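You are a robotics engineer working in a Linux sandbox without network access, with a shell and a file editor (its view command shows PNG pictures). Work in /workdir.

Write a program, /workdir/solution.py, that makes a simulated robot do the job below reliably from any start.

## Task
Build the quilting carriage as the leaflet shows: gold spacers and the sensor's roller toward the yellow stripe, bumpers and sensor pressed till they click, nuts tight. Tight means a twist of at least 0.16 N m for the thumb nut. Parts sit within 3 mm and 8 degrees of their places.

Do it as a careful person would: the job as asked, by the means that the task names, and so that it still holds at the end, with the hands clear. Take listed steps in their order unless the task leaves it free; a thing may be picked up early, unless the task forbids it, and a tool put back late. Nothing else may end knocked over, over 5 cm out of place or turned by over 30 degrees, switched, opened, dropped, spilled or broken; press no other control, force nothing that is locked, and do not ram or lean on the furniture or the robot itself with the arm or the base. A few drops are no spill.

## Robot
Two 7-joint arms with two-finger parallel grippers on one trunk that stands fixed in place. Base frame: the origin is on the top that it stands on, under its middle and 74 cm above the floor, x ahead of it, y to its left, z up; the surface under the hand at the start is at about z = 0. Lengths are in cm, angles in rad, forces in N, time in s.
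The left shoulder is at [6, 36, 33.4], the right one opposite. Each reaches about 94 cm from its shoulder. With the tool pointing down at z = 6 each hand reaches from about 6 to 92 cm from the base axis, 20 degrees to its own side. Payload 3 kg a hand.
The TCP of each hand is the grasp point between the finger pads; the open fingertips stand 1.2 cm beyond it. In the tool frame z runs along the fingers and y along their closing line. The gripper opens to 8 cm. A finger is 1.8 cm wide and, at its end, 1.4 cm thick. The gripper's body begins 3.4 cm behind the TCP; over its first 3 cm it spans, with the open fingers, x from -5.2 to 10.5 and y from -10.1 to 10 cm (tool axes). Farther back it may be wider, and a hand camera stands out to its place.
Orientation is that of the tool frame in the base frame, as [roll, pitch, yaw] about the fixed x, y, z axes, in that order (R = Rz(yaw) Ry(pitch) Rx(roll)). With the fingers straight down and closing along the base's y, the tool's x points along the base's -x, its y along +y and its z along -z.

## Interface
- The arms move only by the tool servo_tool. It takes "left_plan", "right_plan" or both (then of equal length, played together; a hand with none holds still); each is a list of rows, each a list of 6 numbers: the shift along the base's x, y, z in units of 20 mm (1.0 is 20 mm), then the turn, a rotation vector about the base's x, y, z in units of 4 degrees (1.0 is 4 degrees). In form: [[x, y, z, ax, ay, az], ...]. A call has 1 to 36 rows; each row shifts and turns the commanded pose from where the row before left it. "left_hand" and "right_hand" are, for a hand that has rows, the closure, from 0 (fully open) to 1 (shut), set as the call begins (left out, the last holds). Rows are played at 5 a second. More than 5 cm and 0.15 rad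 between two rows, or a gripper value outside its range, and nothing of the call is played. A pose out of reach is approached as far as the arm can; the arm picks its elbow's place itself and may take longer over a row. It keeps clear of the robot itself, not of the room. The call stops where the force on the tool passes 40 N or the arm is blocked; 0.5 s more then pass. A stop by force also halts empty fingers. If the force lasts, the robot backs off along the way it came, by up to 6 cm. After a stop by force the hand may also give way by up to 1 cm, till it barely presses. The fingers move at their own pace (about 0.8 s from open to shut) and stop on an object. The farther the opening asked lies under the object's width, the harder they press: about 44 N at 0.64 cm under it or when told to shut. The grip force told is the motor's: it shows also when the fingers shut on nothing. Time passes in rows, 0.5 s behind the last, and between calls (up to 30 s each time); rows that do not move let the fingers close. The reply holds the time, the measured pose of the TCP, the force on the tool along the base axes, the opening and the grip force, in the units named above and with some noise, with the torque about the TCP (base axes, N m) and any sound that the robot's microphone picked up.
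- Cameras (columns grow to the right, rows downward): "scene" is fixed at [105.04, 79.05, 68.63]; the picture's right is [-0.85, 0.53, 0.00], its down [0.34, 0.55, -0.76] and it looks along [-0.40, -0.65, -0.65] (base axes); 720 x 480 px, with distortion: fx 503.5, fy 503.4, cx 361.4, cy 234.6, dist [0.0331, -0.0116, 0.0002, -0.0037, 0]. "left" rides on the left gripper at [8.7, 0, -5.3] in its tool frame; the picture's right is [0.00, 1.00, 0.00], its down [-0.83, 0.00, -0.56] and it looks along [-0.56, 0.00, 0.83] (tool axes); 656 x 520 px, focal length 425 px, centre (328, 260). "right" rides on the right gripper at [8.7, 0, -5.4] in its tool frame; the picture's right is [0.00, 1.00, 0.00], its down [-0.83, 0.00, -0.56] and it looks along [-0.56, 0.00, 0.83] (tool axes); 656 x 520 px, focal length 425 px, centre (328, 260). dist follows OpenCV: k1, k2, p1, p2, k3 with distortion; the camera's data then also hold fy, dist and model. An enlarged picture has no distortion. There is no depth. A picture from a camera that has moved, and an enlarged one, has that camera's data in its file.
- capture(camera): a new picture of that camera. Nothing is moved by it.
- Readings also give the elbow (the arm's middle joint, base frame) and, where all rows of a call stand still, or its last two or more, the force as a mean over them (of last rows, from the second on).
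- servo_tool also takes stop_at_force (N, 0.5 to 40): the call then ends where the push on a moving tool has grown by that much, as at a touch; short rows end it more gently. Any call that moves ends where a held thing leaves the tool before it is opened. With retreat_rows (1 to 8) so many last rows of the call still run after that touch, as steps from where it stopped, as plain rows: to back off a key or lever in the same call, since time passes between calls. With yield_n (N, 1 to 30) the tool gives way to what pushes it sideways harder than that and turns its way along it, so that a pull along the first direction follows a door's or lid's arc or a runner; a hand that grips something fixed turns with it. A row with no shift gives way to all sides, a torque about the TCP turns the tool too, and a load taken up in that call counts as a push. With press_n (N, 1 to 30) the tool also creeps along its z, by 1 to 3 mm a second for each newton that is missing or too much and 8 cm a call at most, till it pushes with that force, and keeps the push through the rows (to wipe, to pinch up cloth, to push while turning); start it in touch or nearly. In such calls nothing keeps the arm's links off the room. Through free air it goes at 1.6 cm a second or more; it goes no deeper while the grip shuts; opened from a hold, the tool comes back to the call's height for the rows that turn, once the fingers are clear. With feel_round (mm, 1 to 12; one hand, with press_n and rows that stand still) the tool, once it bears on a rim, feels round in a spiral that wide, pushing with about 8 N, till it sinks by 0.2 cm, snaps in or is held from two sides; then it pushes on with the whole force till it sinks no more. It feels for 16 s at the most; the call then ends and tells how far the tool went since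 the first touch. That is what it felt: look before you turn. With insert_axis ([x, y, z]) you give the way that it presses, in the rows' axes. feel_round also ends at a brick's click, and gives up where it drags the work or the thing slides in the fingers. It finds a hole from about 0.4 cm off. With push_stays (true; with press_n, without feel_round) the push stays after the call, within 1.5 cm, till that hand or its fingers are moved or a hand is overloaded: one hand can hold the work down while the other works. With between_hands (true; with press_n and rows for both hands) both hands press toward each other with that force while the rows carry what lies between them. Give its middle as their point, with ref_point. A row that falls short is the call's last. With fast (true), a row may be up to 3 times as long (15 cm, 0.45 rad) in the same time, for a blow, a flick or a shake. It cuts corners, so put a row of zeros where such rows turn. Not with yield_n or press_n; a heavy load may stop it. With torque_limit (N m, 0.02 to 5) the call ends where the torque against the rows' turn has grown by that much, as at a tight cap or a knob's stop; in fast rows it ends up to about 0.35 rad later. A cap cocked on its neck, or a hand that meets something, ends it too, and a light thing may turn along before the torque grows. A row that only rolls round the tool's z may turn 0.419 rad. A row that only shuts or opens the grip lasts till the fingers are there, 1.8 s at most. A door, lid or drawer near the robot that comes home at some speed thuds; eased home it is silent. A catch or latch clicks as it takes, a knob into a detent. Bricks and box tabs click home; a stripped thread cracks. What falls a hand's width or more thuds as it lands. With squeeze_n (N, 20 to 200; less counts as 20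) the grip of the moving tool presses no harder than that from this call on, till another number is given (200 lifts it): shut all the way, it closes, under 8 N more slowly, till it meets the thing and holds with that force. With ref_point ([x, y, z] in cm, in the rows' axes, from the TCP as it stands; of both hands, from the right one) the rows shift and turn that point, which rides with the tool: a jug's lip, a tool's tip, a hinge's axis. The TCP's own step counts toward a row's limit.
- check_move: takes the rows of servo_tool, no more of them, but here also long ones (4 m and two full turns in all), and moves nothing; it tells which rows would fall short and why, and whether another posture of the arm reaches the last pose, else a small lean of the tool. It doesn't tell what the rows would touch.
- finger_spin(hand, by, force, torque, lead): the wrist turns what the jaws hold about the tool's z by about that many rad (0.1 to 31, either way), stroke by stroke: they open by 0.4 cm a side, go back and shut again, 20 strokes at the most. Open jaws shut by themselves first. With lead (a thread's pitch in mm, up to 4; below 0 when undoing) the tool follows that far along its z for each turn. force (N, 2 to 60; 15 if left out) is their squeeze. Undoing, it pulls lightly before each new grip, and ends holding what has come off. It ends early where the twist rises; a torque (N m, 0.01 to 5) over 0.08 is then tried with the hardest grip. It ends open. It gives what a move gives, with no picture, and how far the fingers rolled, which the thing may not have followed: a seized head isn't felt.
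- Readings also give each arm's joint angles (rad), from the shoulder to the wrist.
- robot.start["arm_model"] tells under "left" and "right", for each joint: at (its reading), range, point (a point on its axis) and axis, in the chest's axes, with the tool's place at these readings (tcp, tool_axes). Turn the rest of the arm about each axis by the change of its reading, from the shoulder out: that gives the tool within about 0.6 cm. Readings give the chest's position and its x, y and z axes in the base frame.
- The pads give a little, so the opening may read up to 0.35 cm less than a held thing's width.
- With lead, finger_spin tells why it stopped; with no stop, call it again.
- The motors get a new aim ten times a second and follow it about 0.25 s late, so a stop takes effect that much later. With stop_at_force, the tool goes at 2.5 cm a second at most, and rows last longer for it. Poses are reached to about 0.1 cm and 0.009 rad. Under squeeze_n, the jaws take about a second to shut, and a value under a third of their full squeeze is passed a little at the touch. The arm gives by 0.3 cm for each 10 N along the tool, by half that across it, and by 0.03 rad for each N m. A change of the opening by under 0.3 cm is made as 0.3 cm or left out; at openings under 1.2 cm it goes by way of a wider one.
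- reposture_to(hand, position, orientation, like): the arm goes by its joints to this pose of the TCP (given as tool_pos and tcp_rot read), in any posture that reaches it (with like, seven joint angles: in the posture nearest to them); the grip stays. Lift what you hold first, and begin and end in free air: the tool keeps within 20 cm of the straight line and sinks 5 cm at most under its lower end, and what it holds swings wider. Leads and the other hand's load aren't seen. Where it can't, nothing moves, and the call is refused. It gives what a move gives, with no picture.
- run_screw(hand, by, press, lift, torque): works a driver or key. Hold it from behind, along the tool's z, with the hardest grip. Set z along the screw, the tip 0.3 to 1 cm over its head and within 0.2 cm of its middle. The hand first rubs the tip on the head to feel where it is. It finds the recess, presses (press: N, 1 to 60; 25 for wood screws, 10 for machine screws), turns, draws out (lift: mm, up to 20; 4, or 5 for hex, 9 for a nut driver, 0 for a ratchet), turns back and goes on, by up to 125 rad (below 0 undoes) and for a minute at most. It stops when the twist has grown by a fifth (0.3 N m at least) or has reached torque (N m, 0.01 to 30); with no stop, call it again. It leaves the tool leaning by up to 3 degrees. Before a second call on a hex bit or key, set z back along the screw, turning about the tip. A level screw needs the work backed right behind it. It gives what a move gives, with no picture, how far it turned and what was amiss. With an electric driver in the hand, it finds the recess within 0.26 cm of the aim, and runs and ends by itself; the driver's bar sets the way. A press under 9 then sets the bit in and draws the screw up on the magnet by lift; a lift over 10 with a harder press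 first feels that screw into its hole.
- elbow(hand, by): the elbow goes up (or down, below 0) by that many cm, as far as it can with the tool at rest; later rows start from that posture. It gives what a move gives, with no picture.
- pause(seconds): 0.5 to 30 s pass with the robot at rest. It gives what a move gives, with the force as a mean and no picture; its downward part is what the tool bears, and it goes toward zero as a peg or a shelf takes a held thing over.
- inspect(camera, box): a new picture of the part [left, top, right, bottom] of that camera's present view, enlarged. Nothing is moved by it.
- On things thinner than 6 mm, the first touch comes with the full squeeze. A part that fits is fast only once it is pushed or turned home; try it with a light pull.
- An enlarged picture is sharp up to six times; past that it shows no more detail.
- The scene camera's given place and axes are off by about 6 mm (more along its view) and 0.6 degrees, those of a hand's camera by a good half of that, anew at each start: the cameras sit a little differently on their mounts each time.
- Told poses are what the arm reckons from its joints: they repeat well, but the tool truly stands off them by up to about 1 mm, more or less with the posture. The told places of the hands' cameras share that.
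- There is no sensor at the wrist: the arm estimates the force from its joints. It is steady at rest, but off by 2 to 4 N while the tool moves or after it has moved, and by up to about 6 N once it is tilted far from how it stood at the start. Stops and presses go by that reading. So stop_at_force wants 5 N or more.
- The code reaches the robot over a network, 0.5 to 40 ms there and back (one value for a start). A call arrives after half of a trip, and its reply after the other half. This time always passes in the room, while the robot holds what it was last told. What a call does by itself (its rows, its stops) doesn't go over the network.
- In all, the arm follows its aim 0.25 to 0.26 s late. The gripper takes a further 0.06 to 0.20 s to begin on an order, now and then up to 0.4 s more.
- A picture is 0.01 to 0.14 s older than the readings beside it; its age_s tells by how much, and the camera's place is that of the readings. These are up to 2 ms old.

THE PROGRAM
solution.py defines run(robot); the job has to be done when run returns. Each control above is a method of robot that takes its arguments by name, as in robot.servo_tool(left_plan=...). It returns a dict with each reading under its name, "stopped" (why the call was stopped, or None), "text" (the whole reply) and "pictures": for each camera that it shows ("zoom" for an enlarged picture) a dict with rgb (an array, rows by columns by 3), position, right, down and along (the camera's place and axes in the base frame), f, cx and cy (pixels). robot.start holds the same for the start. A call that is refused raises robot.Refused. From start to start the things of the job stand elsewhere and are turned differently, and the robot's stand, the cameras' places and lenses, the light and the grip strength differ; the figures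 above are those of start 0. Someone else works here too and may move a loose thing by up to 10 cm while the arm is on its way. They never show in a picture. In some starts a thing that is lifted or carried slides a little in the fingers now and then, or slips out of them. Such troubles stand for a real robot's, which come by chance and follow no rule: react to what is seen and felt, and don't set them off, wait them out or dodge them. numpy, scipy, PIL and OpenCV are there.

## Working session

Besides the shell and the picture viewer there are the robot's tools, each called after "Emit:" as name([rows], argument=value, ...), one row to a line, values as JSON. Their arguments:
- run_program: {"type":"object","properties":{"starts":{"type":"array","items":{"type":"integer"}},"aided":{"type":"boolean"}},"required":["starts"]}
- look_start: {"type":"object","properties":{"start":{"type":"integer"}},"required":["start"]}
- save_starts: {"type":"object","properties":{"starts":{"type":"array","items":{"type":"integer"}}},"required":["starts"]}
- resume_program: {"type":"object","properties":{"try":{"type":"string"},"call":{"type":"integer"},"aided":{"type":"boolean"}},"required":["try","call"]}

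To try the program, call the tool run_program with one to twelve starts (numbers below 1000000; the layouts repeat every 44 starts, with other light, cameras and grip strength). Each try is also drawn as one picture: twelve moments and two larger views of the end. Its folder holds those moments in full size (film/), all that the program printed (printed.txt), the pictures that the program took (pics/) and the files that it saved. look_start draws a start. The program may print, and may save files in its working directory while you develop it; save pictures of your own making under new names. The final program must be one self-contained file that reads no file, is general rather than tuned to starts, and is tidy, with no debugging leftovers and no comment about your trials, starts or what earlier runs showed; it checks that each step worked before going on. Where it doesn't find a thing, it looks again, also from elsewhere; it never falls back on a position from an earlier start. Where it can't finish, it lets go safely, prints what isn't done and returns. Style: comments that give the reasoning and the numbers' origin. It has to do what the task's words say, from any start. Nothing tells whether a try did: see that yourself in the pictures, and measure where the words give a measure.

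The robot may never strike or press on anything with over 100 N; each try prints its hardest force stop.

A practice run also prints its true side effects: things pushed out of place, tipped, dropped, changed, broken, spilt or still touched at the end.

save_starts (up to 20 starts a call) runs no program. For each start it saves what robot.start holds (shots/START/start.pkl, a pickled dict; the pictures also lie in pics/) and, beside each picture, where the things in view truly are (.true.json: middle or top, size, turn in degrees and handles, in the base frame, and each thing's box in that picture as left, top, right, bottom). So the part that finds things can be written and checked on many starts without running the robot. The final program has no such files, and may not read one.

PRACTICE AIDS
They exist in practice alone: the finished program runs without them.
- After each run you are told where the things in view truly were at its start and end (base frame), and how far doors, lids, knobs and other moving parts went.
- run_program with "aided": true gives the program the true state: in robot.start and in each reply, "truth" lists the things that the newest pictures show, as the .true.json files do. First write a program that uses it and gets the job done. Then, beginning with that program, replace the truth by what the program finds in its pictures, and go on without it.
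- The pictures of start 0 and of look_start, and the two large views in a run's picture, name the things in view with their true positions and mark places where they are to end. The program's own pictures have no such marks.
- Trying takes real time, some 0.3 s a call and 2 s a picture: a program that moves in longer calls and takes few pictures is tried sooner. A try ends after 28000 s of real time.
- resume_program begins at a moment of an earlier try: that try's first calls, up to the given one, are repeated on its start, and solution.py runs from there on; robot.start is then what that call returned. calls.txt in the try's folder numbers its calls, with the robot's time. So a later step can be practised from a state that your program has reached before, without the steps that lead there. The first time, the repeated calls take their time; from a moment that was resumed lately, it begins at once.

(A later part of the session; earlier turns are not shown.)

Emit:
run_program(starts=[15,19,21,22,23,24,26,27,28,29,30,31], aided=true)

```text
start 15: the program ran to its end; ended at 3163 s after 1924 calls; force stops 0; side effects: none; picture: runs/029_start15/film.png
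truly, at the start (base frame, cm): carriage plate middle [56.0, 14.0, 2.5], turned 90.0 degrees; hexagonal spacer middle [39.2, -12.0, 0.6], turned 147.0 degrees; steel washer middle [64.4, 34.5, 2.2], turned 90.0 degrees; grooved wheel middle [51.0, -21.0, 1.6], turned 90.0 degrees; hexagonal spacer middle [43.0, 14.5, 0.6], turned 1.0 degrees; grooved wheel middle [49.2, -13.9, 1.6], turned 128.0 degrees; steel washer middle [58.8, 34.5, 2.2], turned 90.0 degrees; round spacer middle [41.9, 22.4, 0.6], turned 4.0 degrees; steel washer middle [53.2, 34.5, 2.2], turned 90.0 degrees; grooved wheel middle [72.1, -6.2, 0.8], turned -6.0 degrees; round spacer middle [74.0, 7.4, 0.6], turned 149.0 degrees; grooved wheel middle [63.0, -31.7, 0.8], turned 46.0 degrees; steel washer middle [47.6, 34.5, 2.2], turned 90.0 degrees; thumb nut middle [70.1, 55.1, 0.8], turned 74.0 degrees; stitch sensor middle [50.9, 47.3, 2.2], turned 90.0 degrees; thumb nut middle [58.8, 40.3, 2.0], turned 90.0 degrees
truly, at the end (base frame, cm): carriage plate middle [55.3, 14.0, 2.5], turned 90.0 degrees; steel washer middle [60.8, 21.5, 4.0], turned -142.0 degrees; grooved wheel middle [49.8, 21.5, 3.0], turned 90.0 degrees; grooved wheel middle [60.8, 6.5, 3.0], turned 127.0 degrees; steel washer middle [60.5, 3.4, 1.2], turned -103.0 degrees; steel washer middle [60.8, 6.6, 4.0], turned 90.0 degrees; grooved wheel middle [60.8, 21.5, 3.0], turned -6.0 degrees; grooved wheel middle [49.9, 6.5, 3.0], turned 46.0 degrees; steel washer middle [49.8, 21.5, 4.0], turned 90.0 degrees; thumb nut middle [49.8, 21.5, 5.0], turned -60.0 degrees; stitch sensor middle [56.4, 14.0, 2.0], turned 90.0 degrees; thumb nut middle [54.0, 6.6, 1.8], turned -178.0 degrees; thumb nut middle [60.8, 21.5, 5.0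], turned 75.0 degrees; rubber bumper middle [55.3, 25.6, 1.6], turned -90.0 degrees; thumb nut middle [60.8, 6.5, 5.0], turned -103.0 degrees; rubber bumper middle [55.4, 2.4, 1.6], turned 107.0 degrees
trouble: a gold spacer has been moved
trouble: INJECTED drop
trouble: INJECTED drop
trouble: INJECTED drop
trouble: the washer at (5.5, 7.5) on the plate does not sit right
trouble: INJECTED drop
trouble: a washer has been moved
trouble: INJECTED drop
trouble: the fingers cannot get at a washer
trouble: no washer where one was expected
trouble: no washer where one was expected
trouble: no washer where one was expected
trouble: a washer has been moved
trouble: no washer where one was expected
trouble: no washer where one was expected
trouble: INJECTED drop
trouble: a thumb nut has come off its stud
trouble: INJECTED drop
trouble: INJECTED drop
trouble: no thumb nut where one was expected
trouble: no thumb nut where one was expected
trouble: no thumb nut where one was expected
trouble: the fingers cannot get at a thumb nut
trouble: no thumb nut where one was expected
trouble: INJECTED drop
trouble: a thumb nut has come off its stud

start 19: the program ran to its end; ended at 3800 s after 2231 calls; force stops 1, the hardest at 40 N; side effects: none; picture: runs/029_start19/film.png
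truly, at the start (base frame, cm): carriage plate middle [58.0, 16.6, 2.5], turned 91.0 degrees; hexagonal spacer middle [72.2, -18.0, 0.6], turned 80.0 degrees; steel washer middle [64.4, 34.5, 2.2], turned 90.0 degrees; grooved wheel middle [51.2, -18.8, 1.6], turned 84.0 degrees; hexagonal spacer middle [73.4, 15.3, 0.6], turned -19.0 degrees; grooved wheel middle [50.7, -29.0, 0.8], turned -55.0 degrees; steel washer middle [58.8, 34.5, 2.2], turned 90.0 degrees; round spacer middle [66.4, -21.9, 1.4], turned -110.0 degrees; steel washer middle [53.2, 34.5, 2.2], turned 90.0 degrees; grooved wheel middle [71.7, -0.1, 0.8], turned -126.0 degrees; round spacer middle [56.6, -18.9, 1.4], turned 173.0 degrees; grooved wheel middle [46.7, -2.0, 1.6], turned 157.0 degrees; steel washer middle [47.6, 34.5, 2.2], turned 90.0 degrees; thumb nut middle [70.4, 28.1, 0.8], turned -49.0 degrees; stitch sensor middle [50.9, 47.3, 2.2], turned 90.0 degrees; thumb nut middle [58.8, 40.3, 2.0], turned 90.0 degrees
truly, at the end (base frame, cm): carriage plate middle [57.6, 16.7, 2.5], turned 90.0 degrees; hexagonal spacer middle [63.2, 9.2, 1.6], turned 91.0 degrees; grooved wheel middle [63.0, 24.3, 3.0], turned 85.0 degrees; grooved wheel middle [52.1, 9.2, 3.0], turned -56.0 degrees; steel washer middle [52.1, 24.1, 4.0], turned 83.0 degrees; grooved wheel middle [63.2, 9.2, 3.0], turned -126.0 degrees; grooved wheel middle [52.0, 24.1, 3.0], turned 157.0 degrees; steel washer middle [52.1, 9.2, 4.0], turned 52.0 degrees; thumb nut middle [52.1, 9.1, 5.0], turned -157.0 degrees; stitch sensor middle [58.7, 16.7, 2.0], turned 91.0 degrees; thumb nut middle [63.0, 24.2, 5.0], turned 90.0 degrees; thumb nut middle [63.6, -10.9, 1.6], turned 74.0 degrees; rubber bumper middle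 [57.5, 28.3, 1.6], turned 125.0 degrees; thumb nut middle [63.1, 9.2, 5.0], turned -133.0 degrees; rubber bumper middle [57.7, 5.1, 1.6], turned 126.0 degrees; nut rack board middle [56.1, 41.5, 1.2], turned 90.0 degrees
trouble: a gold spacer has been moved
trouble: INJECTED drop
trouble: the washer at (5.5, 7.5) on the plate does not sit right
trouble: INJECTED drop
trouble: INJECTED drop
trouble: INJECTED drop
trouble: the washer at (-5.5, -7.5) on the plate does not sit right
trouble: INJECTED drop
trouble: a thumb nut has come off its stud
trouble: a thumb nut would not lie level
trouble: INJECTED drop
trouble: a thumb nut has come off its stud
trouble: a thumb nut would not lie level
trouble: no thumb nut where one was expected
trouble: no thumb nut where one was expected
trouble: no thumb nut where one was expected
trouble: no thumb nut where one was expected
trouble: no thumb nut where one was expected
trouble: a thumb nut would not lie level
trouble: the fingers cannot get at a thumb nut
trouble: the fingers cannot get at a thumb nut
trouble: the fingers cannot get at a thumb nut
trouble: the fingers cannot get at a thumb nut
trouble: a thumb nut would not lie level
trouble: a thumb nut would not lie level
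trouble: INJECTED drop

start 21: the program ran to its end; ended at 3040 s after 1820 calls; force stops 0; side effects: none; picture: runs/029_start21/film.png
truly, at the start (base frame, cm): carriage plate middle [55.7, 14.7, 2.5], turned 92.0 degrees; hexagonal spacer middle [46.1, -9.2, 1.2], turned -158.0 degrees; steel washer middle [64.4, 34.5, 2.2], turned 90.0 degrees; grooved wheel middle [51.8, -18.9, 1.6], turned 82.0 degrees; hexagonal spacer middle [70.3, -23.3, 0.6], turned -111.0 degrees; grooved wheel middle [69.6, 16.4, 0.8], turned 114.0 degrees; steel washer middle [58.8, 34.5, 2.2], turned 90.0 degrees; round spacer middle [72.1, 4.3, 0.6], turned -107.0 degrees; steel washer middle [53.2, 34.5, 2.2], turned 90.0 degrees; grooved wheel middle [72.1, -16.7, 0.8], turned -170.0 degrees; round spacer middle [69.7, -4.2, 1.4], turned 45.0 degrees; grooved wheel middle [51.8, -28.2, 0.8], turned 176.0 degrees; steel washer middle [47.6, 34.5, 2.2], turned 90.0 degrees; thumb nut middle [60.4, 54.3, 0.8], turned 134.0 degrees; stitch sensor middle [50.9, 47.3, 2.2], turned 90.0 degrees; thumb nut middle [58.8, 40.3, 2.0], turned 90.0 degrees
truly, at the end (base frame, cm): carriage plate middle [55.4, 14.8, 2.5], turned 92.0 degrees; steel washer middle [61.2, 7.6, 4.0], turned 117.0 degrees; grooved wheel middle [49.7, 22.2, 3.0], turned 52.0 degrees; grooved wheel middle [60.7, 22.5, 3.0], turned -40.0 degrees; steel washer middle [60.7, 22.5, 4.0], turned -53.0 degrees; steel washer middle [49.7, 22.2, 4.0], turned 90.0 degrees; grooved wheel middle [61.1, 7.5, 3.0], turned -170.0 degrees; grooved wheel middle [50.2, 7.2, 3.0], turned -166.0 degrees; steel washer middle [50.2, 7.2, 4.0], turned 97.0 degrees; thumb nut middle [53.2, 24.2,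 1.8], turned 21.0 degrees; stitch sensor middle [56.5, 14.9, 2.0], turned 92.0 degrees; thumb nut middle [58.4, 18.6, 1.8], turned 166.0 degrees; thumb nut middle [61.2, 7.5, 5.0], turned 125.0 degrees; rubber bumper middle [55.8, 3.3, 1.6], turned 121.0 degrees; thumb nut middle [60.7, 22.5, 5.0], turned 27.0 degrees; rubber bumper middle [55.1, 26.4, 1.6], turned -14.0 degrees
trouble: a bumper has been moved
trouble: INJECTED drop
trouble: the wheel at (5.5, 7.5) on the plate does not sit right
trouble: INJECTED drop
trouble: INJECTED drop
trouble: INJECTED drop
trouble: the wheel at (-5.5, -7.5) on the plate does not sit right
trouble: INJECTED drop
trouble: the washer at (5.5, 7.5) on the plate does not sit right
trouble: INJECTED drop
trouble: INJECTED drop
trouble: INJECTED drop
trouble: INJECTED drop
trouble: a thumb nut has come off its stud
trouble: INJECTED drop
trouble: INJECTED drop
trouble: a thumb nut has come off its stud
trouble: the fingers cannot get at a thumb nut
trouble: no thumb nut where one was expected
trouble: the fingers cannot get at a thumb nut
trouble: the fingers cannot get at a thumb nut
trouble: no thumb nut where one was expected
trouble: the fingers cannot get at a thumb nut
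trouble: no thumb nut where one was expected
trouble: no thumb nut where one was expected
trouble: the fingers cannot get at a thumb nut
trouble: no thumb nut where one was expected
trouble: no thumb nut where one was expected
trouble: the fingers cannot get at a thumb nut

start 22: the program ran to its end; ended at 2917 s after 1686 calls; force stops 0; side effects: none; picture: runs/029_start22/film.png
truly, at the start (base frame, cm): carriage plate middle [57.8, 16.8, 2.5], turned 90.0 degrees; hexagonal spacer middle [46.2, -10.3, 1.4], turned 111.0 degrees; steel washer middle [64.4, 34.5, 2.2], turned 90.0 degrees; grooved wheel middle [52.4, -21.1, 1.6], turned 91.0 degrees; hexagonal spacer middle [58.9, -4.7, 1.4], turned 51.0 degrees; grooved wheel middle [69.4, -19.7, 1.5], turned 147.0 degrees; steel washer middle [58.8, 34.5, 2.2], turned 90.0 degrees; round spacer middle [58.5, -34.0, 0.6], turned 152.0 degrees; steel washer middle [53.2, 34.5, 2.2], turned 90.0 degrees; grooved wheel middle [48.9, -34.0, 0.8], turned 59.0 degrees; round spacer middle [40.6, -21.2, 0.6], turned 104.0 degrees; grooved wheel middle [59.7, -19.8, 1.6], turned 162.0 degrees; steel washer middle [47.6, 34.5, 2.2], turned 90.0 degrees; thumb nut middle [53.2, 57.3, 0.8], turned -179.0 degrees; stitch sensor middle [50.9, 47.3, 2.2], turned 90.0 degrees; thumb nut middle [58.8, 40.3, 2.0], turned 90.0 degrees
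truly, at the end (base frame, cm): carriage plate middle [57.0, 16.7, 2.5], turned 90.0 degrees; steel washer middle [62.6, 9.2, 4.0], turned 133.0 degrees; grooved wheel middle [51.5, 24.2, 3.0], turned 89.0 degrees; grooved wheel middle [62.6, 9.2, 3.0], turned 148.0 degrees; steel washer middle [62.4, 24.2, 4.0], turned 88.0 degrees; steel washer middle [57.1, 16.9, 3.0], turned 91.0 degrees; grooved wheel middle [51.6, 9.2, 3.0], turned 60.0 degrees; grooved wheel middle [62.4, 24.2, 3.0], turned 163.0 degrees; steel washer middle [51.4, 24.2, 4.0], turned 85.0 degrees; thumb nut middle [51.5, 24.2, 5.0], turned -68.0 degrees; stitch sensor middle [58.1, 16.7, 2.0], turned 90.0 degrees; thumb nut middle [60.1, 16.7, 4.5], turned -1.0 degrees; thumb nut middle [62.5, 24.2, 5.0], turned -132.0 degrees; rubber bumper middle [57.0, 28.3, 1.6], turned 74.0 degrees; thumb nut middle [62.5, 9.2, 5.0], turned -149.0 degrees; rubber bumper middle [57.0, 5.1, 1.6], turned 76.0 degrees
trouble: INJECTED drop
trouble: INJECTED drop
trouble: INJECTED drop
trouble: INJECTED drop
trouble: the fingers cannot get at a washer
trouble: the fingers cannot get at a washer
trouble: no washer where one was expected
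trouble: no washer where one was expected
trouble: no washer where one was expected
trouble: no washer where one was expected
trouble: no washer where one was expected
trouble: INJECTED drop
trouble: a thumb nut has come off its stud
trouble: INJECTED drop
trouble: INJECTED drop
trouble: no thumb nut where one was expected
trouble: no thumb nut where one was expected
trouble: no thumb nut where one was expected
trouble: no thumb nut where one was expected
trouble: no thumb nut where one was expected
trouble: no thumb nut where one was expected
trouble: the fingers cannot get at a thumb nut

start 23: the program ran to its end; ended at 2072 s after 1176 calls; force stops 0; side effects: none; picture: runs/029_start23/film.png
truly, at the start (base frame, cm): carriage plate middle [57.4, 12.8, 2.5], turned 87.0 degrees; hexagonal spacer middle [72.5, 5.4, 0.6], turned 163.0 degrees; steel washer middle [64.4, 34.5, 2.2], turned 90.0 degrees; hexagonal spacer middle [43.8, -15.3, 1.1], turned 12.0 degrees; grooved wheel middle [68.2, -5.6, 1.4], turned -154.0 degrees; steel washer middle [58.8, 34.5, 2.2], turned 90.0 degrees; round spacer middle [45.2, 23.5, 0.6], turned -74.0 degrees; steel washer middle [53.2, 34.5, 2.2], turned 90.0 degrees; grooved wheel middle [68.7, -18.0, 1.3], turned 157.0 degrees; round spacer middle [70.1, 18.4, 0.6], turned 122.0 degrees; grooved wheel middle [59.0, -28.4, 0.8], turned 103.0 degrees; steel washer middle [47.6, 34.5, 2.2], turned 90.0 degrees; thumb nut middle [51.9, 53.4, 0.8], turned 4.0 degrees; stitch sensor middle [50.9, 47.3, 2.2], turned 90.0 degrees; thumb nut middle [58.8, 40.3, 2.0], turned 90.0 degrees; thumb nut middle [53.2, 40.3, 2.0], turned 90.0 degrees
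truly, at the end (base frame, cm): carriage plate middle [56.8, 13.0, 2.5], turned 87.0 degrees; steel washer middle [64.1, 19.6, 4.0], turned 115.0 degrees; grooved wheel middle [51.7, 20.8, 3.0], turned 90.0 degrees; grooved wheel middle [62.7, 20.2, 3.0], turned -146.0 degrees; grooved wheel middle [61.8, 5.2, 3.0], turned 158.0 degrees; grooved wheel middle [50.9, 5.9, 3.0], turned 103.0 degrees; steel washer middle [50.9, 5.9, 4.0], turned 129.0 degrees; thumb nut middle [50.9, 5.9, 5.0], turned 125.0 degrees; stitch sensor middle [57.9, 13.0, 2.0], turned 86.0 degrees; thumb nut middle [62.8, 20.2, 5.0], turned -15.0 degrees; thumb nut middle [61.9, 5.2, 5.0], turned 151.0 degrees; rubber bumper middle [56.2, 1.5, 1.6], turned 44.0 degrees; thumb nut middle [51.8, 20.8, 5.0], turned -161.0 degrees; rubber bumper middle [57.5, 24.6, 1.6], turned 120.0 degrees; nut rack board middle [56.0, 41.5, 1.2], turned 90.0 degrees; yellow t-shirt middle [17.9, 72.2, -0.1], its own corners (two of the hem, then the upper outer ends) [[41.0, 55.8, 0.2], [41.0, 89.2, 0.2], [6.6, 90.4, -8.7], [6.4, 47.3, 0.3]], the middle of its top edge [-2.4, 72.5, 0.2], 100% lying open
trouble: the fingers did not close on a gold spacer
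trouble: no round spacer where one was expected
trouble: INJECTED drop
trouble: INJECTED drop
trouble: INJECTED drop
trouble: INJECTED drop
trouble: the washer at (-5.5, -7.5) on the plate does not sit right
trouble: INJECTED drop
trouble: INJECTED drop
trouble: INJECTED drop
trouble: INJECTED drop

start 24: the program ran to its end; ended at 3707 s after 2133 calls; force stops 1, the hardest at 43 N; side effects: none; picture: runs/029_start24/film.png
truly, at the start (base frame, cm): carriage plate middle [57.2, 12.4, 2.5], turned 83.0 degrees; hexagonal spacer middle [58.9, -17.7, 1.4], turned -98.0 degrees; steel washer middle [64.4, 34.5, 2.2], turned 90.0 degrees; grooved wheel middle [51.0, -21.0, 1.6], turned 90.0 degrees; hexagonal spacer middle [72.1, -8.2, 0.6], turned 48.0 degrees; grooved wheel middle [65.2, -30.9, 0.8], turned 5.0 degrees; steel washer middle [58.8, 34.5, 2.2], turned 90.0 degrees; round spacer middle [41.3, 3.7, 0.6], turned 106.0 degrees; steel washer middle [53.2, 34.5, 2.2], turned 90.0 degrees; grooved wheel middle [61.6, -8.1, 1.6], turned 35.0 degrees; round spacer middle [73.8, 0.6, 0.6], turned 167.0 degrees; grooved wheel middle [39.2, -17.2, 0.8], turned -119.0 degrees; steel washer middle [47.6, 34.5, 2.2], turned 90.0 degrees; thumb nut middle [64.3, 48.0, 2.0], turned -149.0 degrees; stitch sensor middle [50.9, 47.3, 2.2], turned 90.0 degrees; thumb nut middle [58.8, 40.3, 2.0], turned 90.0 degrees
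truly, at the end (base frame, cm): carriage plate middle [56.6, 12.4, 2.5], turned 83.0 degrees; hexagonal spacer middle [61.1, 4.3, 1.6], turned -98.0 degrees; steel washer middle [50.3, 5.7, 4.0], turned 84.0 degrees; grooved wheel middle [61.1, 4.4, 3.0], turned -126.0 degrees; grooved wheel middle [50.2, 5.7, 3.0], turned 180.0 degrees; steel washer middle [63.0, 19.2, 4.0], turned 96.0 degrees; steel washer middle [61.2, 4.3, 4.0], turned 86.0 degrees; grooved wheel middle [63.0, 19.2, 3.0], turned 34.0 degrees; grooved wheel middle [52.1, 20.5, 3.0], turned -104.0 degrees; steel washer middle [52.0, 20.6, 4.0], turned 100.0 degrees; thumb nut middle [59.7, -10.5, 1.6], turned -165.0 degrees; stitch sensor middle [57.7, 12.3, 2.0], turned 82.0 degrees; thumb nut middle [50.2, 5.7, 5.0], turned -59.0 degrees; thumb nut middle [62.9, 19.2, 5.0], turned 90.0 degrees; rubber bumper middle [58.0, 24.0, 1.6], turned 135.0 degrees; thumb nut middle [61.1, 4.3, 5.0], turned -33.0 degrees
trouble: the sensor did not click
trouble: INJECTED drop
trouble: the wheel at (5.5, -7.5) on the plate does not sit right
trouble: INJECTED drop
trouble: INJECTED drop
trouble: the wheel at (-5.5, -7.5) on the plate does not sit right
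trouble: INJECTED drop
trouble: INJECTED drop
trouble: the washer at (5.5, -7.5) on the plate does not sit right
trouble: INJECTED drop
trouble: no washer where one was expected
trouble: no washer where one was expected
trouble: no washer where one was expected
trouble: INJECTED drop
trouble: INJECTED drop
trouble: a thumb nut has come off its stud
trouble: the fingers met something on the way down to a thumb nut
trouble: INJECTED drop
trouble: a thumb nut would not lie level
trouble: no thumb nut where one was expected
trouble: no thumb nut where one was expected
trouble: no thumb nut where one was expected
trouble: no thumb nut where one was expected
trouble: no thumb nut where one was expected
trouble: the fingers cannot get at a thumb nut
trouble: no thumb nut where one was expected
trouble: the fingers cannot get at a thumb nut
trouble: no thumb nut where one was expected
trouble: INJECTED drop

start 26: the program ran to its end; ended at 3804 s after 2323 calls; force stops 0; side effects: none; picture: runs/029_start26/film.png
truly, at the start (base frame, cm): carriage plate middle [57.5, 14.8, 2.5], turned 90.0 degrees; hexagonal spacer middle [44.3, 7.5, 0.6], turned -116.0 degrees; steel washer middle [64.4, 34.5, 2.2], turned 90.0 degrees; grooved wheel middle [51.0, -21.0, 1.6], turned 90.0 degrees; hexagonal spacer middle [72.4, -5.9, 0.6], turned -98.0 degrees; grooved wheel middle [42.5, -10.5, 1.2], turned 139.0 degrees; steel washer middle [58.8, 34.5, 2.2], turned 90.0 degrees; round spacer middle [37.2, -21.2, 0.6], turned -87.0 degrees; steel washer middle [53.2, 34.5, 2.2], turned 90.0 degrees; grooved wheel middle [57.1, -31.4, 0.8], turned -125.0 degrees; round spacer middle [55.5, -10.0, 1.4], turned 100.0 degrees; grooved wheel middle [72.1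, 10.2, 0.8], turned 58.0 degrees; steel washer middle [47.6, 34.5, 2.2], turned 90.0 degrees; thumb nut middle [42.0, 47.0, 0.8], turned 63.0 degrees; stitch sensor middle [50.9, 47.3, 2.2], turned 90.0 degrees; thumb nut middle [58.8, 40.3, 2.0], turned 90.0 degrees
truly, at the end (base frame, cm): carriage plate middle [57.2, 14.9, 2.5], turned 91.0 degrees; steel washer middle [62.6, 22.4, 4.0], turned 78.0 degrees; grooved wheel middle [51.6, 22.3, 3.0], turned 62.0 degrees; grooved wheel middle [62.8, 7.4, 3.0], turned 137.0 degrees; steel washer middle [62.8, 7.4, 4.0], turned 92.0 degrees; steel washer middle [51.6, 22.3, 4.0], turned 104.0 degrees; grooved wheel middle [51.8, 7.3, 3.0], turned -124.0 degrees; grooved wheel middle [62.6, 22.4, 3.0], turned -31.0 degrees; steel washer middle [51.8, 7.3, 4.0], turned 101.0 degrees; thumb nut middle [62.8, 7.4, 5.0], turned 77.0 degrees; stitch sensor middle [58.3, 14.9, 2.0], turned 91.0 degrees; thumb nut middle [59.1, -11.6, 1.6], turned 60.0 degrees; thumb nut middle [55.6, 4.7, 1.8], turned 150.0 degrees; rubber bumper middle [57.4, 3.3, 1.6], turned 92.0 degrees; thumb nut middle [62.6, 22.4, 5.0], turned -67.0 degrees; rubber bumper middle [57.0, 26.4, 1.6], turned 82.0 degrees
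trouble: a round spacer has been moved
trouble: INJECTED drop
trouble: the wheel at (5.5, 7.5) on the plate does not sit right
trouble: INJECTED drop
trouble: INJECTED drop
trouble: INJECTED drop
trouble: INJECTED drop
trouble: INJECTED drop
trouble: INJECTED drop
trouble: INJECTED drop
trouble: a thumb nut would not lie level
trouble: a thumb nut would not lie level
trouble: no thumb nut where one was expected
trouble: no thumb nut where one was expected
trouble: the fingers cannot get at a thumb nut
trouble: no thumb nut where one was expected
trouble: no thumb nut where one was expected
trouble: no thumb nut where one was expected
trouble: no thumb nut where one was expected
trouble: no thumb nut where one was expected
trouble: no thumb nut where one was expected
trouble: no thumb nut where one was expected
trouble: a thumb nut would not lie level
trouble: a thumb nut would not lie level
trouble: the fingers cannot get at a thumb nut
trouble: INJECTED drop

start 27: the program ran to its end; ended at 3321 s after 1974 calls; force stops 0; side effects: none; picture: runs/029_start27/film.png
truly, at the start (base frame, cm): carriage plate middle [56.6, 12.5, 2.5], turned 87.0 degrees; hexagonal spacer middle [72.4, -4.3, 0.6], turned -21.0 degrees; steel washer middle [64.4, 34.5, 2.2], turned 90.0 degrees; grooved wheel middle [51.0, -21.0, 1.6], turned 90.0 degrees; hexagonal spacer middle [72.9, -16.5, 0.6], turned 152.0 degrees; grooved wheel middle [43.4, -29.7, 0.8], turned -30.0 degrees; steel washer middle [58.8, 34.5, 2.2], turned 90.0 degrees; round spacer middle [68.8, 17.3, 0.6], turned -88.0 degrees; steel washer middle [53.2, 34.5, 2.2], turned 90.0 degrees; grooved wheel middle [70.7, 6.0, 0.8], turned 111.0 degrees; round spacer middle [44.0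, 7.6, 0.6], turned 30.0 degrees; grooved wheel middle [59.3, -12.6, 1.6], turned 33.0 degrees; steel washer middle [47.6, 34.5, 2.2], turned 90.0 degrees; thumb nut middle [64.3, 54.3, 0.8], turned 42.0 degrees; stitch sensor middle [50.9, 47.3, 2.2], turned 90.0 degrees; thumb nut middle [58.8, 40.3, 2.0], turned 90.0 degrees
truly, at the end (base frame, cm): carriage plate middle [55.9, 12.6, 2.5], turned 88.0 degrees; steel washer middle [50.2, 5.3, 4.0], turned 83.0 degrees; grooved wheel middle [50.8, 20.3, 3.0], turned 91.0 degrees; grooved wheel middle [50.2, 5.3, 3.0], turned -37.0 degrees; steel washer middle [61.0, 15.5, 2.0], turned -73.0 degrees; steel washer middle [61.1, 4.9, 4.0], turned 89.0 degrees; grooved wheel middle [61.7, 19.8, 3.0], turned 111.0 degrees; grooved wheel middle [61.1, 4.9, 3.0], turned 29.0 degrees; steel washer middle [50.8, 20.3, 4.0], turned 101.0 degrees; thumb nut middle [50.7, 20.3, 5.0], turned 165.0 degrees; stitch sensor middle [57.0, 12.5, 2.0], turned 87.0 degrees; thumb nut middle [59.1, 16.7, 1.8], turned -163.0 degrees; thumb nut middle [61.7, 19.8, 5.0], turned -149.0 degrees; rubber bumper middle [56.4, 24.1, 1.6], turned 136.0 degrees; thumb nut middle [61.1, 4.8, 5.0], turned -60.0 degrees; rubber bumper middle [55.4, 1.0, 1.6], turned 122.0 degrees
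trouble: a part slipped out of the fingers
trouble: no round spacer where one was expected
trouble: INJECTED drop
trouble: INJECTED drop
trouble: INJECTED drop
trouble: INJECTED drop
trouble: a part slipped out of the fingers
trouble: the washer at (-5.5, 7.5) on the plate does not sit right
trouble: INJECTED drop
trouble: no washer where one was expected
trouble: INJECTED drop
trouble: the washer at (-5.5, -7.5) on the plate does not sit right
trouble: no washer where one was expected
trouble: no hand camera gets a view of the place
trouble: no washer where one was expected
trouble: no washer where one was expected
trouble: INJECTED drop
trouble: a thumb nut has come off its stud
trouble: the fingers met something on the way down to a thumb nut
trouble: INJECTED drop
trouble: the place for setting a part down is taken
trouble: INJECTED drop
trouble: no thumb nut where one was expected
trouble: no thumb nut where one was expected
trouble: no washer where one was expected
trouble: no thumb nut where one was expected
trouble: no thumb nut where one was expected
trouble: the fingers cannot get at a thumb nut
trouble: the fingers cannot get at a thumb nut

start 28: the program ran to its end; ended at 2800 s after 1626 calls; force stops 0; side effects: none; picture: runs/029_start28/film.png
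truly, at the start (base frame, cm): carriage plate middle [56.0, 14.0, 2.5], turned 90.0 degrees; hexagonal spacer middle [73.4, 19.2, 0.6], turned 66.0 degrees; steel washer middle [64.4, 34.5, 2.2], turned 90.0 degrees; grooved wheel middle [53.3, -21.8, 1.6], turned 93.0 degrees; hexagonal spacer middle [72.4, -3.4, 0.6], turned 98.0 degrees; grooved wheel middle [71.8, 12.8, 0.8], turned -140.0 degrees; steel washer middle [58.8, 34.5, 2.2], turned 90.0 degrees; round spacer middle [61.7, -5.2, 1.4], turned -27.0 degrees; steel washer middle [53.2, 34.5, 2.2], turned 90.0 degrees; grooved wheel middle [60.6, -17.9, 1.6], turned -146.0 degrees; round spacer middle [43.4, 15.6, 0.6], turned -58.0 degrees; grooved wheel middle [43.2, 3.9, 0.8], turned -70.0 degrees; steel washer middle [47.6, 34.5, 2.2], turned 90.0 degrees; thumb nut middle [48.2, 53.1, 0.8], turned 128.0 degrees; stitch sensor middle [50.9, 47.3, 2.2], turned 90.0 degrees; thumb nut middle [58.8, 40.3, 2.0], turned 90.0 degrees
truly, at the end (base frame, cm): carriage plate middle [55.4, 14.0, 2.5], turned 91.0 degrees; grooved wheel middle [50.1, 6.5, 3.0], turned 98.0 degrees; grooved wheel middle [60.8, 21.6, 3.0], turned -149.0 degrees; steel washer middle [60.9, 21.6, 4.0], turned 10.0 degrees; steel washer middle [50.0, 6.5, 4.0], turned -7.0 degrees; grooved wheel middle [49.9, 21.4, 3.0], turned -48.0 degrees; grooved wheel middle [61.1, 6.6, 3.0], turned -69.0 degrees; steel washer middle [49.8, 21.5, 4.0], turned 157.0 degrees; thumb nut middle [56.7, -12.4, 1.6], turned -104.0 degrees; stitch sensor middle [56.5, 14.0, 2.0], turned 91.0 degrees; thumb nut middle [60.8, 21.6, 5.0], turned 162.0 degrees; thumb nut middle [61.0, 6.6, 5.0], turned -131.0 degrees; rubber bumper middle [55.6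, 2.4, 1.6], turned 106.0 degrees; thumb nut middle [49.8, 21.5, 5.0], turned 138.0 degrees; rubber bumper middle [55.3, 25.6, 1.6], turned 113.0 degrees; nut rack board middle [56.0, 41.5, 1.2], turned 90.0 degrees
trouble: a bumper's stem missed the holder's hole
trouble: INJECTED drop
trouble: INJECTED drop
trouble: the wheel at (-5.5, 7.5) on the plate does not sit right
trouble: INJECTED drop
trouble: the washer at (5.5, 7.5) on the plate does not sit right
trouble: INJECTED drop
trouble: INJECTED drop
trouble: the washer at (-5.5, 7.5) on the plate does not sit right
trouble: INJECTED drop
trouble: the washer at (-5.5, -7.5) on the plate does not sit right
trouble: INJECTED drop
trouble: INJECTED drop
trouble: INJECTED drop
trouble: a thumb nut has come off its stud
trouble: no thumb nut where one was expected
trouble: no thumb nut where one was expected
trouble: no thumb nut where one was expected
trouble: a thumb nut would not lie level
trouble: no thumb nut where one was expected
trouble: the fingers cannot get at a thumb nut
trouble: the fingers cannot get at a thumb nut

start 29: the program ran to its end; ended at 3621 s after 2164 calls; force stops 0; side effects: none; picture: runs/029_start29/film.png
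truly, at the start (base frame, cm): carriage plate middle [55.7, 12.6, 2.5], turned 89.0 degrees; hexagonal spacer middle [66.3, -17.5, 1.4], turned 155.0 degrees; steel washer middle [64.4, 34.5, 2.2], turned 90.0 degrees; grooved wheel middle [51.0, -21.0, 1.6], turned 90.0 degrees; hexagonal spacer middle [74.2, 25.8, 0.6], turned 129.0 degrees; grooved wheel middle [51.4, -7.6, 1.6], turned -4.0 degrees; steel washer middle [58.8, 34.5, 2.2], turned 90.0 degrees; round spacer middle [43.8, -0.5, 0.6], turned 178.0 degrees; steel washer middle [53.2, 34.5, 2.2], turned 90.0 degrees; grooved wheel middle [72.7, -3.5, 0.8], turned 15.0 degrees; round spacer middle [43.8, -4.6, 1.0], turned 40.0 degrees; grooved wheel middle [49.3, -31.9, 0.8], turned -41.0 degrees; steel washer middle [47.6, 34.5, 2.2], turned 90.0 degrees; thumb nut middle [49.5, 53.6, 0.8], turned -10.0 degrees; stitch sensor middle [50.9, 47.3, 2.2], turned 90.0 degrees; thumb nut middle [58.8, 40.3, 2.0], turned 90.0 degrees
truly, at the end (base frame, cm): carriage plate middle [55.1, 12.7, 2.5], turned 89.0 degrees; steel washer middle [58.1, 21.6, 1.2], turned -156.0 degrees; grooved wheel middle [49.7, 20.3, 3.0], turned 89.0 degrees; grooved wheel middle [60.5, 5.2, 3.0], turned -1.0 degrees; steel washer middle [53.2, 5.3, 1.2], turned 91.0 degrees; grooved wheel middle [60.6, 20.1, 3.0], turned 15.0 degrees; grooved wheel middle [49.5, 5.3, 3.0], turned -134.0 degrees; thumb nut middle [49.7, 20.3, 5.0], turned 80.0 degrees; stitch sensor middle [56.2, 12.7, 2.0], turned 89.0 degrees; thumb nut middle [60.5, 5.2, 5.0], turned 125.0 degrees; thumb nut middle [60.7, 20.2, 5.0], turned 91.0 degrees; rubber bumper middle [55.2, 24.3, 1.6], turned 89.0 degrees; thumb nut middle [49.6, 15.3, 1.8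], turned -72.0 degrees; rubber bumper middle [55.0, 1.1, 1.6], turned -180.0 degrees; nut rack board middle [56.0, 41.6, 1.2], turned 90.0 degrees; yellow t-shirt middle [17.8, 72.2, -0.1], its own corners (two of the hem, then the upper outer ends) [[41.0, 55.9, 0.2], [41.0, 89.2, 0.2], [6.6, 90.4, -8.7], [6.4, 47.3, 0.3]], the middle of its top edge [-2.4, 72.5, 0.2], 100% lying open
trouble: a bumper's stem missed the holder's hole
trouble: INJECTED drop
trouble: the wheel at (-5.5, -7.5) on the plate does not sit right
trouble: INJECTED drop
trouble: the washer at (5.5, 7.5) on the plate does not sit right
trouble: the fingers cannot get at a washer
trouble: INJECTED drop
trouble: a washer has been moved
trouble: no washer where one was expected
trouble: no washer where one was expected
trouble: the fingers cannot get at a washer
trouble: the fingers cannot get at a washer
trouble: the fingers cannot get at a washer
trouble: no washer where one was expected
trouble: the fingers cannot get at a washer
trouble: no washer where one was expected
trouble: no washer where one was expected
trouble: no washer where one was expected
trouble: no washer where one was expected
trouble: no washer where one was expected
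trouble: the fingers cannot get at a washer
trouble: no washer where one was expected
trouble: INJECTED drop
trouble: INJECTED drop
trouble: INJECTED drop
trouble: no thumb nut where one was expected
trouble: no thumb nut where one was expected
trouble: no thumb nut where one was expected
trouble: no thumb nut where one was expected
trouble: the fingers cannot get at a thumb nut
trouble: no thumb nut where one was expected
trouble: no thumb nut where one was expected

start 30: the program ran to its end; ended at 3787 s after 2299 calls; force stops 1, the hardest at 40 N; side effects: none; picture: runs/029_start30/film.png
truly, at the start (base frame, cm): carriage plate middle [57.8, 15.6, 2.5], turned 91.0 degrees; hexagonal spacer middle [71.6, 1.6, 0.6], turned -147.0 degrees; steel washer middle [64.4, 34.5, 2.2], turned 90.0 degrees; grooved wheel middle [51.0, -21.0, 1.6], turned 90.0 degrees; hexagonal spacer middle [63.7, -22.8, 1.4], turned -66.0 degrees; grooved wheel middle [51.6, -11.5, 1.6], turned 123.0 degrees; steel washer middle [58.8, 34.5, 2.2], turned 90.0 degrees; round spacer middle [74.6, 6.7, 0.6], turned -121.0 degrees; steel washer middle [53.2, 34.5, 2.2], turned 90.0 degrees; grooved wheel middle [42.8, -5.9, 1.3], turned -114.0 degrees; round spacer middle [72.8, -8.6, 0.6], turned -42.0 degrees; grooved wheel middle [42.8, 8.8, 0.8], turned -70.0 degrees; steel washer middle [47.6, 34.5, 2.2], turned 90.0 degrees; thumb nut middle [50.0, 54.1, 0.8], turned -86.0 degrees; stitch sensor middle [50.9, 47.3, 2.2], turned 90.0 degrees; thumb nut middle [58.8, 40.3, 2.0], turned 90.0 degrees
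truly, at the end (base frame, cm): carriage plate middle [57.4, 15.6, 2.5], turned 91.0 degrees; steel washer middle [52.0, 8.1, 4.0], turned 113.0 degrees; grooved wheel middle [52.0, 8.1, 3.0], turned 91.0 degrees; grooved wheel middle [62.9, 8.2, 3.0], turned 123.0 degrees; steel washer middle [62.8, 23.2, 4.0], turned 94.0 degrees; steel washer middle [62.4, 6.6, 4.0], turned 92.0 degrees; grooved wheel middle [51.8, 23.1, 3.0], turned -123.0 degrees; grooved wheel middle [62.8, 23.2, 3.0], turned -56.0 degrees; steel washer middle [62.7, 4.5, 1.2], turned 96.0 degrees; thumb nut middle [63.0, 8.2, 5.0], turned 156.0 degrees; stitch sensor middle [58.5, 15.6, 2.0], turned 91.0 degrees; thumb nut middle [58.0, 24.4, 1.8], turned -110.0 degrees; thumb nut middle [62.8, 23.2, 5.0], turned 90.0 degrees; rubber bumper middle [57.5, 4.0, 1.6], turned 105.0 degrees; thumb nut middle [54.4, -10.6, 1.6], turned 134.0 degrees; rubber bumper middle [57.3, 27.2, 1.6], turned 105.0 degrees
trouble: a wheel has been moved
trouble: INJECTED drop
trouble: INJECTED drop
trouble: INJECTED drop
trouble: the washer at (5.5, -7.5) on the plate does not sit right
trouble: no washer where one was expected
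trouble: INJECTED drop
trouble: a washer has been moved
trouble: no washer where one was expected
trouble: no washer where one was expected
trouble: no washer where one was expected
trouble: no washer where one was expected
trouble: no washer where one was expected
trouble: INJECTED drop
trouble: INJECTED drop
trouble: a thumb nut has come off its stud
trouble: the fingers cannot get at a thumb nut
trouble: INJECTED drop
trouble: a thumb nut did not come to rest on its stud
trouble: no thumb nut where one was expected
trouble: the fingers cannot get at a thumb nut
trouble: no thumb nut where one was expected
trouble: the fingers cannot get at a thumb nut
trouble: no thumb nut where one was expected
trouble: no thumb nut where one was expected
trouble: no thumb nut where one was expected
trouble: the fingers cannot get at a thumb nut
trouble: the fingers cannot get at a thumb nut
trouble: a thumb nut would not lie level
trouble: no thumb nut where one was expected
trouble: no thumb nut where one was expected
trouble: no thumb nut where one was expected
trouble: no thumb nut where one was expected

start 31: the program ran to its end; ended at 2936 s after 1829 calls; force stops 0; side effects: none; picture: runs/029_start31/film.png
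truly, at the start (base frame, cm): carriage plate middle [55.2, 12.1, 2.5], turned 91.0 degrees; hexagonal spacer middle [68.8, 8.4, 0.6], turned -86.0 degrees; steel washer middle [64.4, 34.5, 2.2], turned 90.0 degrees; grooved wheel middle [51.0, -21.0, 1.6], turned 90.0 degrees; hexagonal spacer middle [59.0, -27.3, 0.6], turned -116.0 degrees; grooved wheel middle [45.5, -29.7, 0.8], turned 93.0 degrees; steel washer middle [58.8, 34.5, 2.2], turned 90.0 degrees; round spacer middle [71.7, 13.9, 0.6], turned -11.0 degrees; steel washer middle [53.2, 34.5, 2.2], turned 90.0 degrees; grooved wheel middle [39.1, -14.0, 0.8], turned -137.0 degrees; round spacer middle [66.2, -4.2, 1.4], turned -143.0 degrees; grooved wheel middle [53.2, -10.9, 1.6], turned -30.0 degrees; steel washer middle [47.6, 34.5, 2.2], turned 90.0 degrees; thumb nut middle [57.8, 30.3, 1.0], turned -115.0 degrees; stitch sensor middle [50.9, 47.3, 2.2], turned 90.0 degrees; thumb nut middle [58.8, 40.3, 2.0], turned 90.0 degrees
truly, at the end (base frame, cm): carriage plate middle [54.5, 12.3, 2.5], turned 92.0 degrees; grooved wheel middle [60.3, 5.1, 3.0], turned 44.0 degrees; grooved wheel middle [49.3, 4.6, 3.0], turned 94.0 degrees; steel washer middle [56.1, 23.5, 2.0], turned 60.0 degrees; steel washer middle [60.3, 5.1, 4.0], turned 50.0 degrees; grooved wheel middle [48.7, 19.6, 3.0], turned -135.0 degrees; grooved wheel middle [59.7, 20.0, 3.0], turned -29.0 degrees; thumb nut middle [59.7, 20.0, 5.0], turned -39.0 degrees; stitch sensor middle [55.6, 12.3, 2.0], turned 92.0 degrees; thumb nut middle [52.8, -10.0, 1.6], turned 29.0 degrees; thumb nut middle [60.3, 5.0, 5.0], turned 62.0 degrees; rubber bumper middle [54.9, 0.7, 1.6], turned -76.0 degrees; thumb nut middle [48.7,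 19.6, 5.0], turned 80.0 degrees; rubber bumper middle [54.1, 23.9, 1.6], turned 69.0 degrees; nut rack board middle [56.0, 41.5, 1.2], turned 90.0 degrees; yellow t-shirt middle [17.9, 72.2, -0.1], its own corners (two of the hem, then the upper outer ends) [[41.0, 55.8, 0.2], [41.0, 89.2, 0.2], [6.6, 90.4, -8.7], [6.4, 47.3, 0.3]], the middle of its top edge [-2.4, 72.5, 0.2], 100% lying open
trouble: a bumper has been moved
trouble: INJECTED drop
trouble: INJECTED drop
trouble: INJECTED drop
trouble: the washer at (-5.5, 7.5) on the plate does not sit right
trouble: no washer where one was expected
trouble: no washer where one was expected
trouble: no washer where one was expected
trouble: no washer where one was expected
trouble: no washer where one was expected
trouble: no washer where one was expected
trouble: no washer where one was expected
trouble: INJECTED drop
trouble: INJECTED drop
trouble: INJECTED drop
trouble: no thumb nut where one was expected
trouble: INJECTED drop
trouble: no thumb nut where one was expected
trouble: a thumb nut would not lie level
trouble: the fingers cannot get at a thumb nut
trouble: the fingers cannot get at a thumb nut
trouble: the fingers cannot get at a thumb nut
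```

```bash
cd /workdir; for s in 15 19 21 22 23 24 26 27 28 29 30 31; do echo "## $s lost: $(grep -c LOST runs/029_start$s/log.txt)"; grep -A4 "^DROP" runs/029_start$s/log.txt | grep "DROP\|TRUTH" | paste - - | sed 's/TRUTH//; s/\], /]/g; s/, /,/g' | python3 -c "
import sys,re
for l in sys.stdin:
    a,b=l.split('\t'); T=re.findall(r'\(\[(.*?)\](\d+)\)',b)
    out=[]
    for p,t in T:
        x,y,z=map(float,p.split(','))
        if abs(abs(x)-5.5)<0.3 and abs(abs(y)-7.5)<0.3 and int(t)<3 and z in (3.0,4.0,5.0): continue
        if abs(y)>16: continue
        out.append(f'({x},{y},{z}) t{t}')
    print('   ',a[5:].strip(),' '.join(out))
"; done
```

```text
## 15 lost: 2
    0.19 [ 5.67 -7.74  9.35] 
    0.08 [-5.44 -7.54 10.55] 
    0.1 [5.35 7.62 8.15] (3.0,13.9,0.6) t27
    0.97 [  4.81 -12.93   9.03] (5.3,-10.6,1.2) t180
    0.75 [-0.24 -6.91  8.93] (5.2,-10.6,1.2) t180 (-0.3,-6.9,1.2) t0
    0.39 [6.07 6.15 9.04] (7.8,2.2,1.8) t180
    0.26 [ 5.45 -7.55  9.53] (7.7,2.3,1.8) t180
    0.91 [-11.6  -12.7    9.05] (-7.7,-11.5,1.8) t0 (7.8,2.2,1.8) t180
    0.45 [-4.92 -7.47  9.01] (-1.3,-7.4,1.8) t0
## 19 lost: 1
    0.11 [5.49 7.75 7.83] (4.7,10.8,1.2) t180
    0.74 [ 7.86 -5.26  9.04] (5.3,7.5,4.0) t180 (12.8,-5.0,0.2) t180
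    0.85 [-9.32  1.7   9.02] (5.4,7.5,4.0) t180 (5.5,-7.6,4.0) t180 (-7.4,3.4,1.2) t0
    0.36 [-6.34 -6.91  8.94] (5.3,7.5,4.0) t180 (5.4,-7.6,4.0) t180 (-0.6,-4.6,1.2) t0
    0.56 [5.5  7.22 8.97] (7.0,2.5,1.8) t180
    0.37 [ 4.07 -8.13  9.04] 
    0.83 [  2.82 -12.14   8.94] (-0.0,-9.0,1.8) t0
## 21 lost: 2
    0.06 [ 5.68  7.38 10.31] (10.0,3.1,1.4) t165
    0.95 [ 2.89 -0.51  9.  ] (5.5,7.5,3.0) t180 (6.3,-0.4,1.8) t0
    0.99 [-1.49  6.14  9.  ] (0.4,4.4,2.7) t25 (5.4,7.5,3.0) t180
    0.19 [-5.42 -7.69  9.08] (5.4,7.5,3.0) t180 (-4.6,-13.5,1.6) t158
    0.48 [5.79 7.76 8.97] (12.9,7.7,0.2) t0
    0.14 [ 5.54 -7.55  8.11] (5.5,-7.5,4.8) t41
    0.71 [ -6.16 -11.5    9.02] (5.5,-7.6,4.8) t41 (-6.2,-11.6,1.2) t0
    0.2 [-5.59 -7.49  7.75] (5.5,-7.5,4.8) t41
    0.12 [5.44 7.39 8.74] (3.2,3.8,1.8) t180
    0.57 [ 7.77 -6.39  9.04] (3.1,3.8,1.8) t180
    0.27 [-5.21  7.73  8.33] (-2.0,9.5,1.8) t180 (3.1,3.7,1.8) t180
## 22 lost: 2
    0.07 [-5.51  7.58 10.09] 
    0.63 [ 1.88 -0.52  9.  ] (-2.2,-4.4,1.2) t180
    0.49 [ 7.39 -5.95  9.01] (12.3,-7.0,0.2) t180
    0.72 [0.04 0.04 9.02] (5.6,-7.5,4.0) t180 (0.2,0.2,3.0) t0
    0.07 [5.74 7.67 9.78] (11.5,0.1,1.3) t90
    0.7 [ 3.14 -0.04  9.  ] (3.2,-0.0,4.5) t0
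    0.07 [-5.48  7.51  8.48] (-5.5,7.5,5.7) t0 (3.2,0.0,4.5) t0
## 23 lost: 0
    0.55 [6.46 6.71 8.96] (7.0,6.9,4.0) t0
    0.11 [ 5.5  -7.5   8.54] (7.0,6.9,4.0) t0
    0.98 [-7.2  12.56  9.02] (7.0,6.9,4.0) t0 (-2.7,10.5,1.2) t0
    0.6 [-5.77 -7.36  9.04] (7.0,6.9,4.0) t0
    1.0 [-9.02  5.71  9.02] (-6.5,3.9,1.8) t0
    0.0 [ 5.5  -7.55  8.16] (5.5,-7.4,5.7) t0
    0.77 [-6.06 10.57  9.06] 
    0.83 [8.33 3.3  9.01] (5.8,3.5,2.3) t90
## 24 lost: 1
    0.45 [ 5.52 -7.33  9.03] (7.1,-1.9,1.8) t180
    0.52 [-3.91  9.5   9.08] (5.4,-7.7,3.0) t180 (-3.2,10.5,3.4) t90
    0.31 [-5.02 -7.51  8.99] (5.5,-7.6,3.0) t180 (0.1,-6.7,1.8) t180
    0.21 [5.67 7.48 7.44] 
    0.62 [ 5.65 -9.47  9.04] (5.7,-9.5,4.0) t0
    0.67 [ 6.72 -4.15  8.97] (5.9,-9.7,4.0) t0 (5.4,-7.6,4.1) t9 (6.7,-4.1,1.2) t0
    0.99 [ -0.98 -11.87   8.98] (0.9,-8.8,1.2) t0
    0.37 [5.16 7.28 8.96] (1.4,5.9,1.8) t180
    0.81 [-7.4  -1.78  8.93] (-6.6,0.6,1.8) t180
    0.89 [  7.03 -13.9    8.97] (3.9,-13.9,1.3) t66
## 26 lost: 2
    0.06 [5.48 7.62 9.91] (3.8,14.1,1.5) t163
    0.73 [ 5.58 -0.71  8.99] (11.1,-2.2,1.3) t168 (5.7,7.5,3.0) t180
    0.14 [5.56 7.52 7.13] 
    0.17 [ 5.56 -7.44  9.01] 
    0.42 [-7.69  6.17  9.  ] (-11.1,5.4,0.2) t0
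    0.78 [-3.08  3.65  9.  ] (-2.9,3.6,1.2) t0
    0.98 [-3.55 14.    8.98] (-1.5,7.5,1.8) t180
    0.9 [-8.54 10.93  9.04] (-1.5,7.5,1.8) t180
    0.15 [-5.64 -7.45  8.38] 
## 27 lost: 2
    0.93 [ 0.25 -7.12  8.98] (3.5,-10.9,1.8) t0
    0.09 [-5.58 -7.51  8.96] 
    0.56 [4.48 8.98 9.02] (4.4,8.9,4.0) t0
    0.34 [ 7.43 -6.38  9.01] (4.3,9.0,4.0) t0 (4.9,3.0,2.0) t90
    0.83 [-5.06 11.32  9.03] (4.3,9.0,4.0) t0 (4.9,3.0,2.0) t90 (-1.5,10.1,1.2) t0
    0.24 [-5.46 -7.4   8.62] (-5.4,-7.5,4.8) t35 (4.9,3.0,2.0) t90
    0.01 [5.61 7.55 8.43] (3.0,4.2,1.8) t180
    0.97 [3.53 5.32 9.  ] (5.7,15.9,1.3) t90 (3.1,4.1,1.8) t180
    0.91 [ 4.88 -8.3   9.05] (1.7,-9.3,1.8) t0 (3.0,4.3,1.8) t180
## 28 lost: 1
    0.06 [5.57 7.44 9.2 ] (-12.7,-10.1,0.8) t0
    0.27 [-5.63  7.55  8.87] (-13.8,9.4,0.8) t180
    0.54 [6.81 7.44 9.03] (12.3,-0.7,0.2) t0
    0.45 [ 4.41 -6.4   9.  ] (4.5,-6.4,4.0) t0
    0.37 [-5.42  7.96  9.03] (4.5,-6.4,4.0) t0 (-9.6,13.7,0.2) t0
    0.29 [-5.61 -7.52  7.64] (4.5,-6.4,4.0) t0 (-9.9,-14.3,0.2) t0
    0.83 [2.08 2.55 8.98] (3.4,-2.8,1.8) t0
    0.65 [-7.19 10.56  8.98] 
    0.14 [-5.54  7.47  8.73] (-11.0,7.3,0.8) t180
## 29 lost: 3
    0.14 [-5.28 -7.58  9.11] (0.2,-7.6,1.8) t180
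    0.31 [5.89 8.46 8.94] (3.0,9.0,1.2) t180
    0.93 [ -1.43 -12.03   8.99] (3.0,8.9,1.2) t180 (-1.9,-7.5,1.2) t0
    0.78 [-1.8   2.5   9.03] (-3.2,5.4,2.3) t90
    0.93 [-2.08  7.36  8.93] 
    0.01 [-5.58  7.55  8.25] (-5.5,7.4,5.7) t0
## 30 lost: 3
    0.29 [ 5.36  7.54 10.65] 
    0.9 [-11.36  -2.88   8.94] (-6.4,-2.7,1.2) t0
    0.52 [ 6.41 -6.33  8.94] (6.4,-6.3,4.0) t0
    0.67 [  5.21 -11.28   9.03] (6.5,-6.3,4.0) t0 (5.6,-7.5,4.2) t12 (5.3,-11.2,1.2) t0
    1.0 [-3.55  0.84  8.98] (-4.4,-2.2,1.2) t0 (5.4,-7.7,4.8) t61 (5.3,-11.2,1.2) t0
    0.15 [5.38 7.58 9.57] (0.8,8.9,1.8) t180
    0.99 [-2.22  8.95  8.92] (-1.2,6.8,1.8) t0 (0.8,8.8,1.8) t180
## 31 lost: 2
    0.8 [1.36 2.5  9.03] (2.2,11.2,2.0) t90
    0.79 [3.1  3.02 8.99] (2.1,11.2,2.0) t90 (3.1,3.0,1.2) t0
    0.53 [-6.33  7.22  8.94] (2.2,11.2,2.0) t90 (-10.1,6.2,0.2) t0
    0.78 [  5.12 -11.18   9.02] (5.2,-11.1,1.8) t0
    0.38 [ 5.54 -9.51  8.99] (5.6,-9.5,4.6) t0
    0.29 [-5.41  7.52  9.92] (3.3,-10.3,2.3) t90
    0.74 [4.51 0.86 9.02] (6.4,1.7,1.8) t180
```

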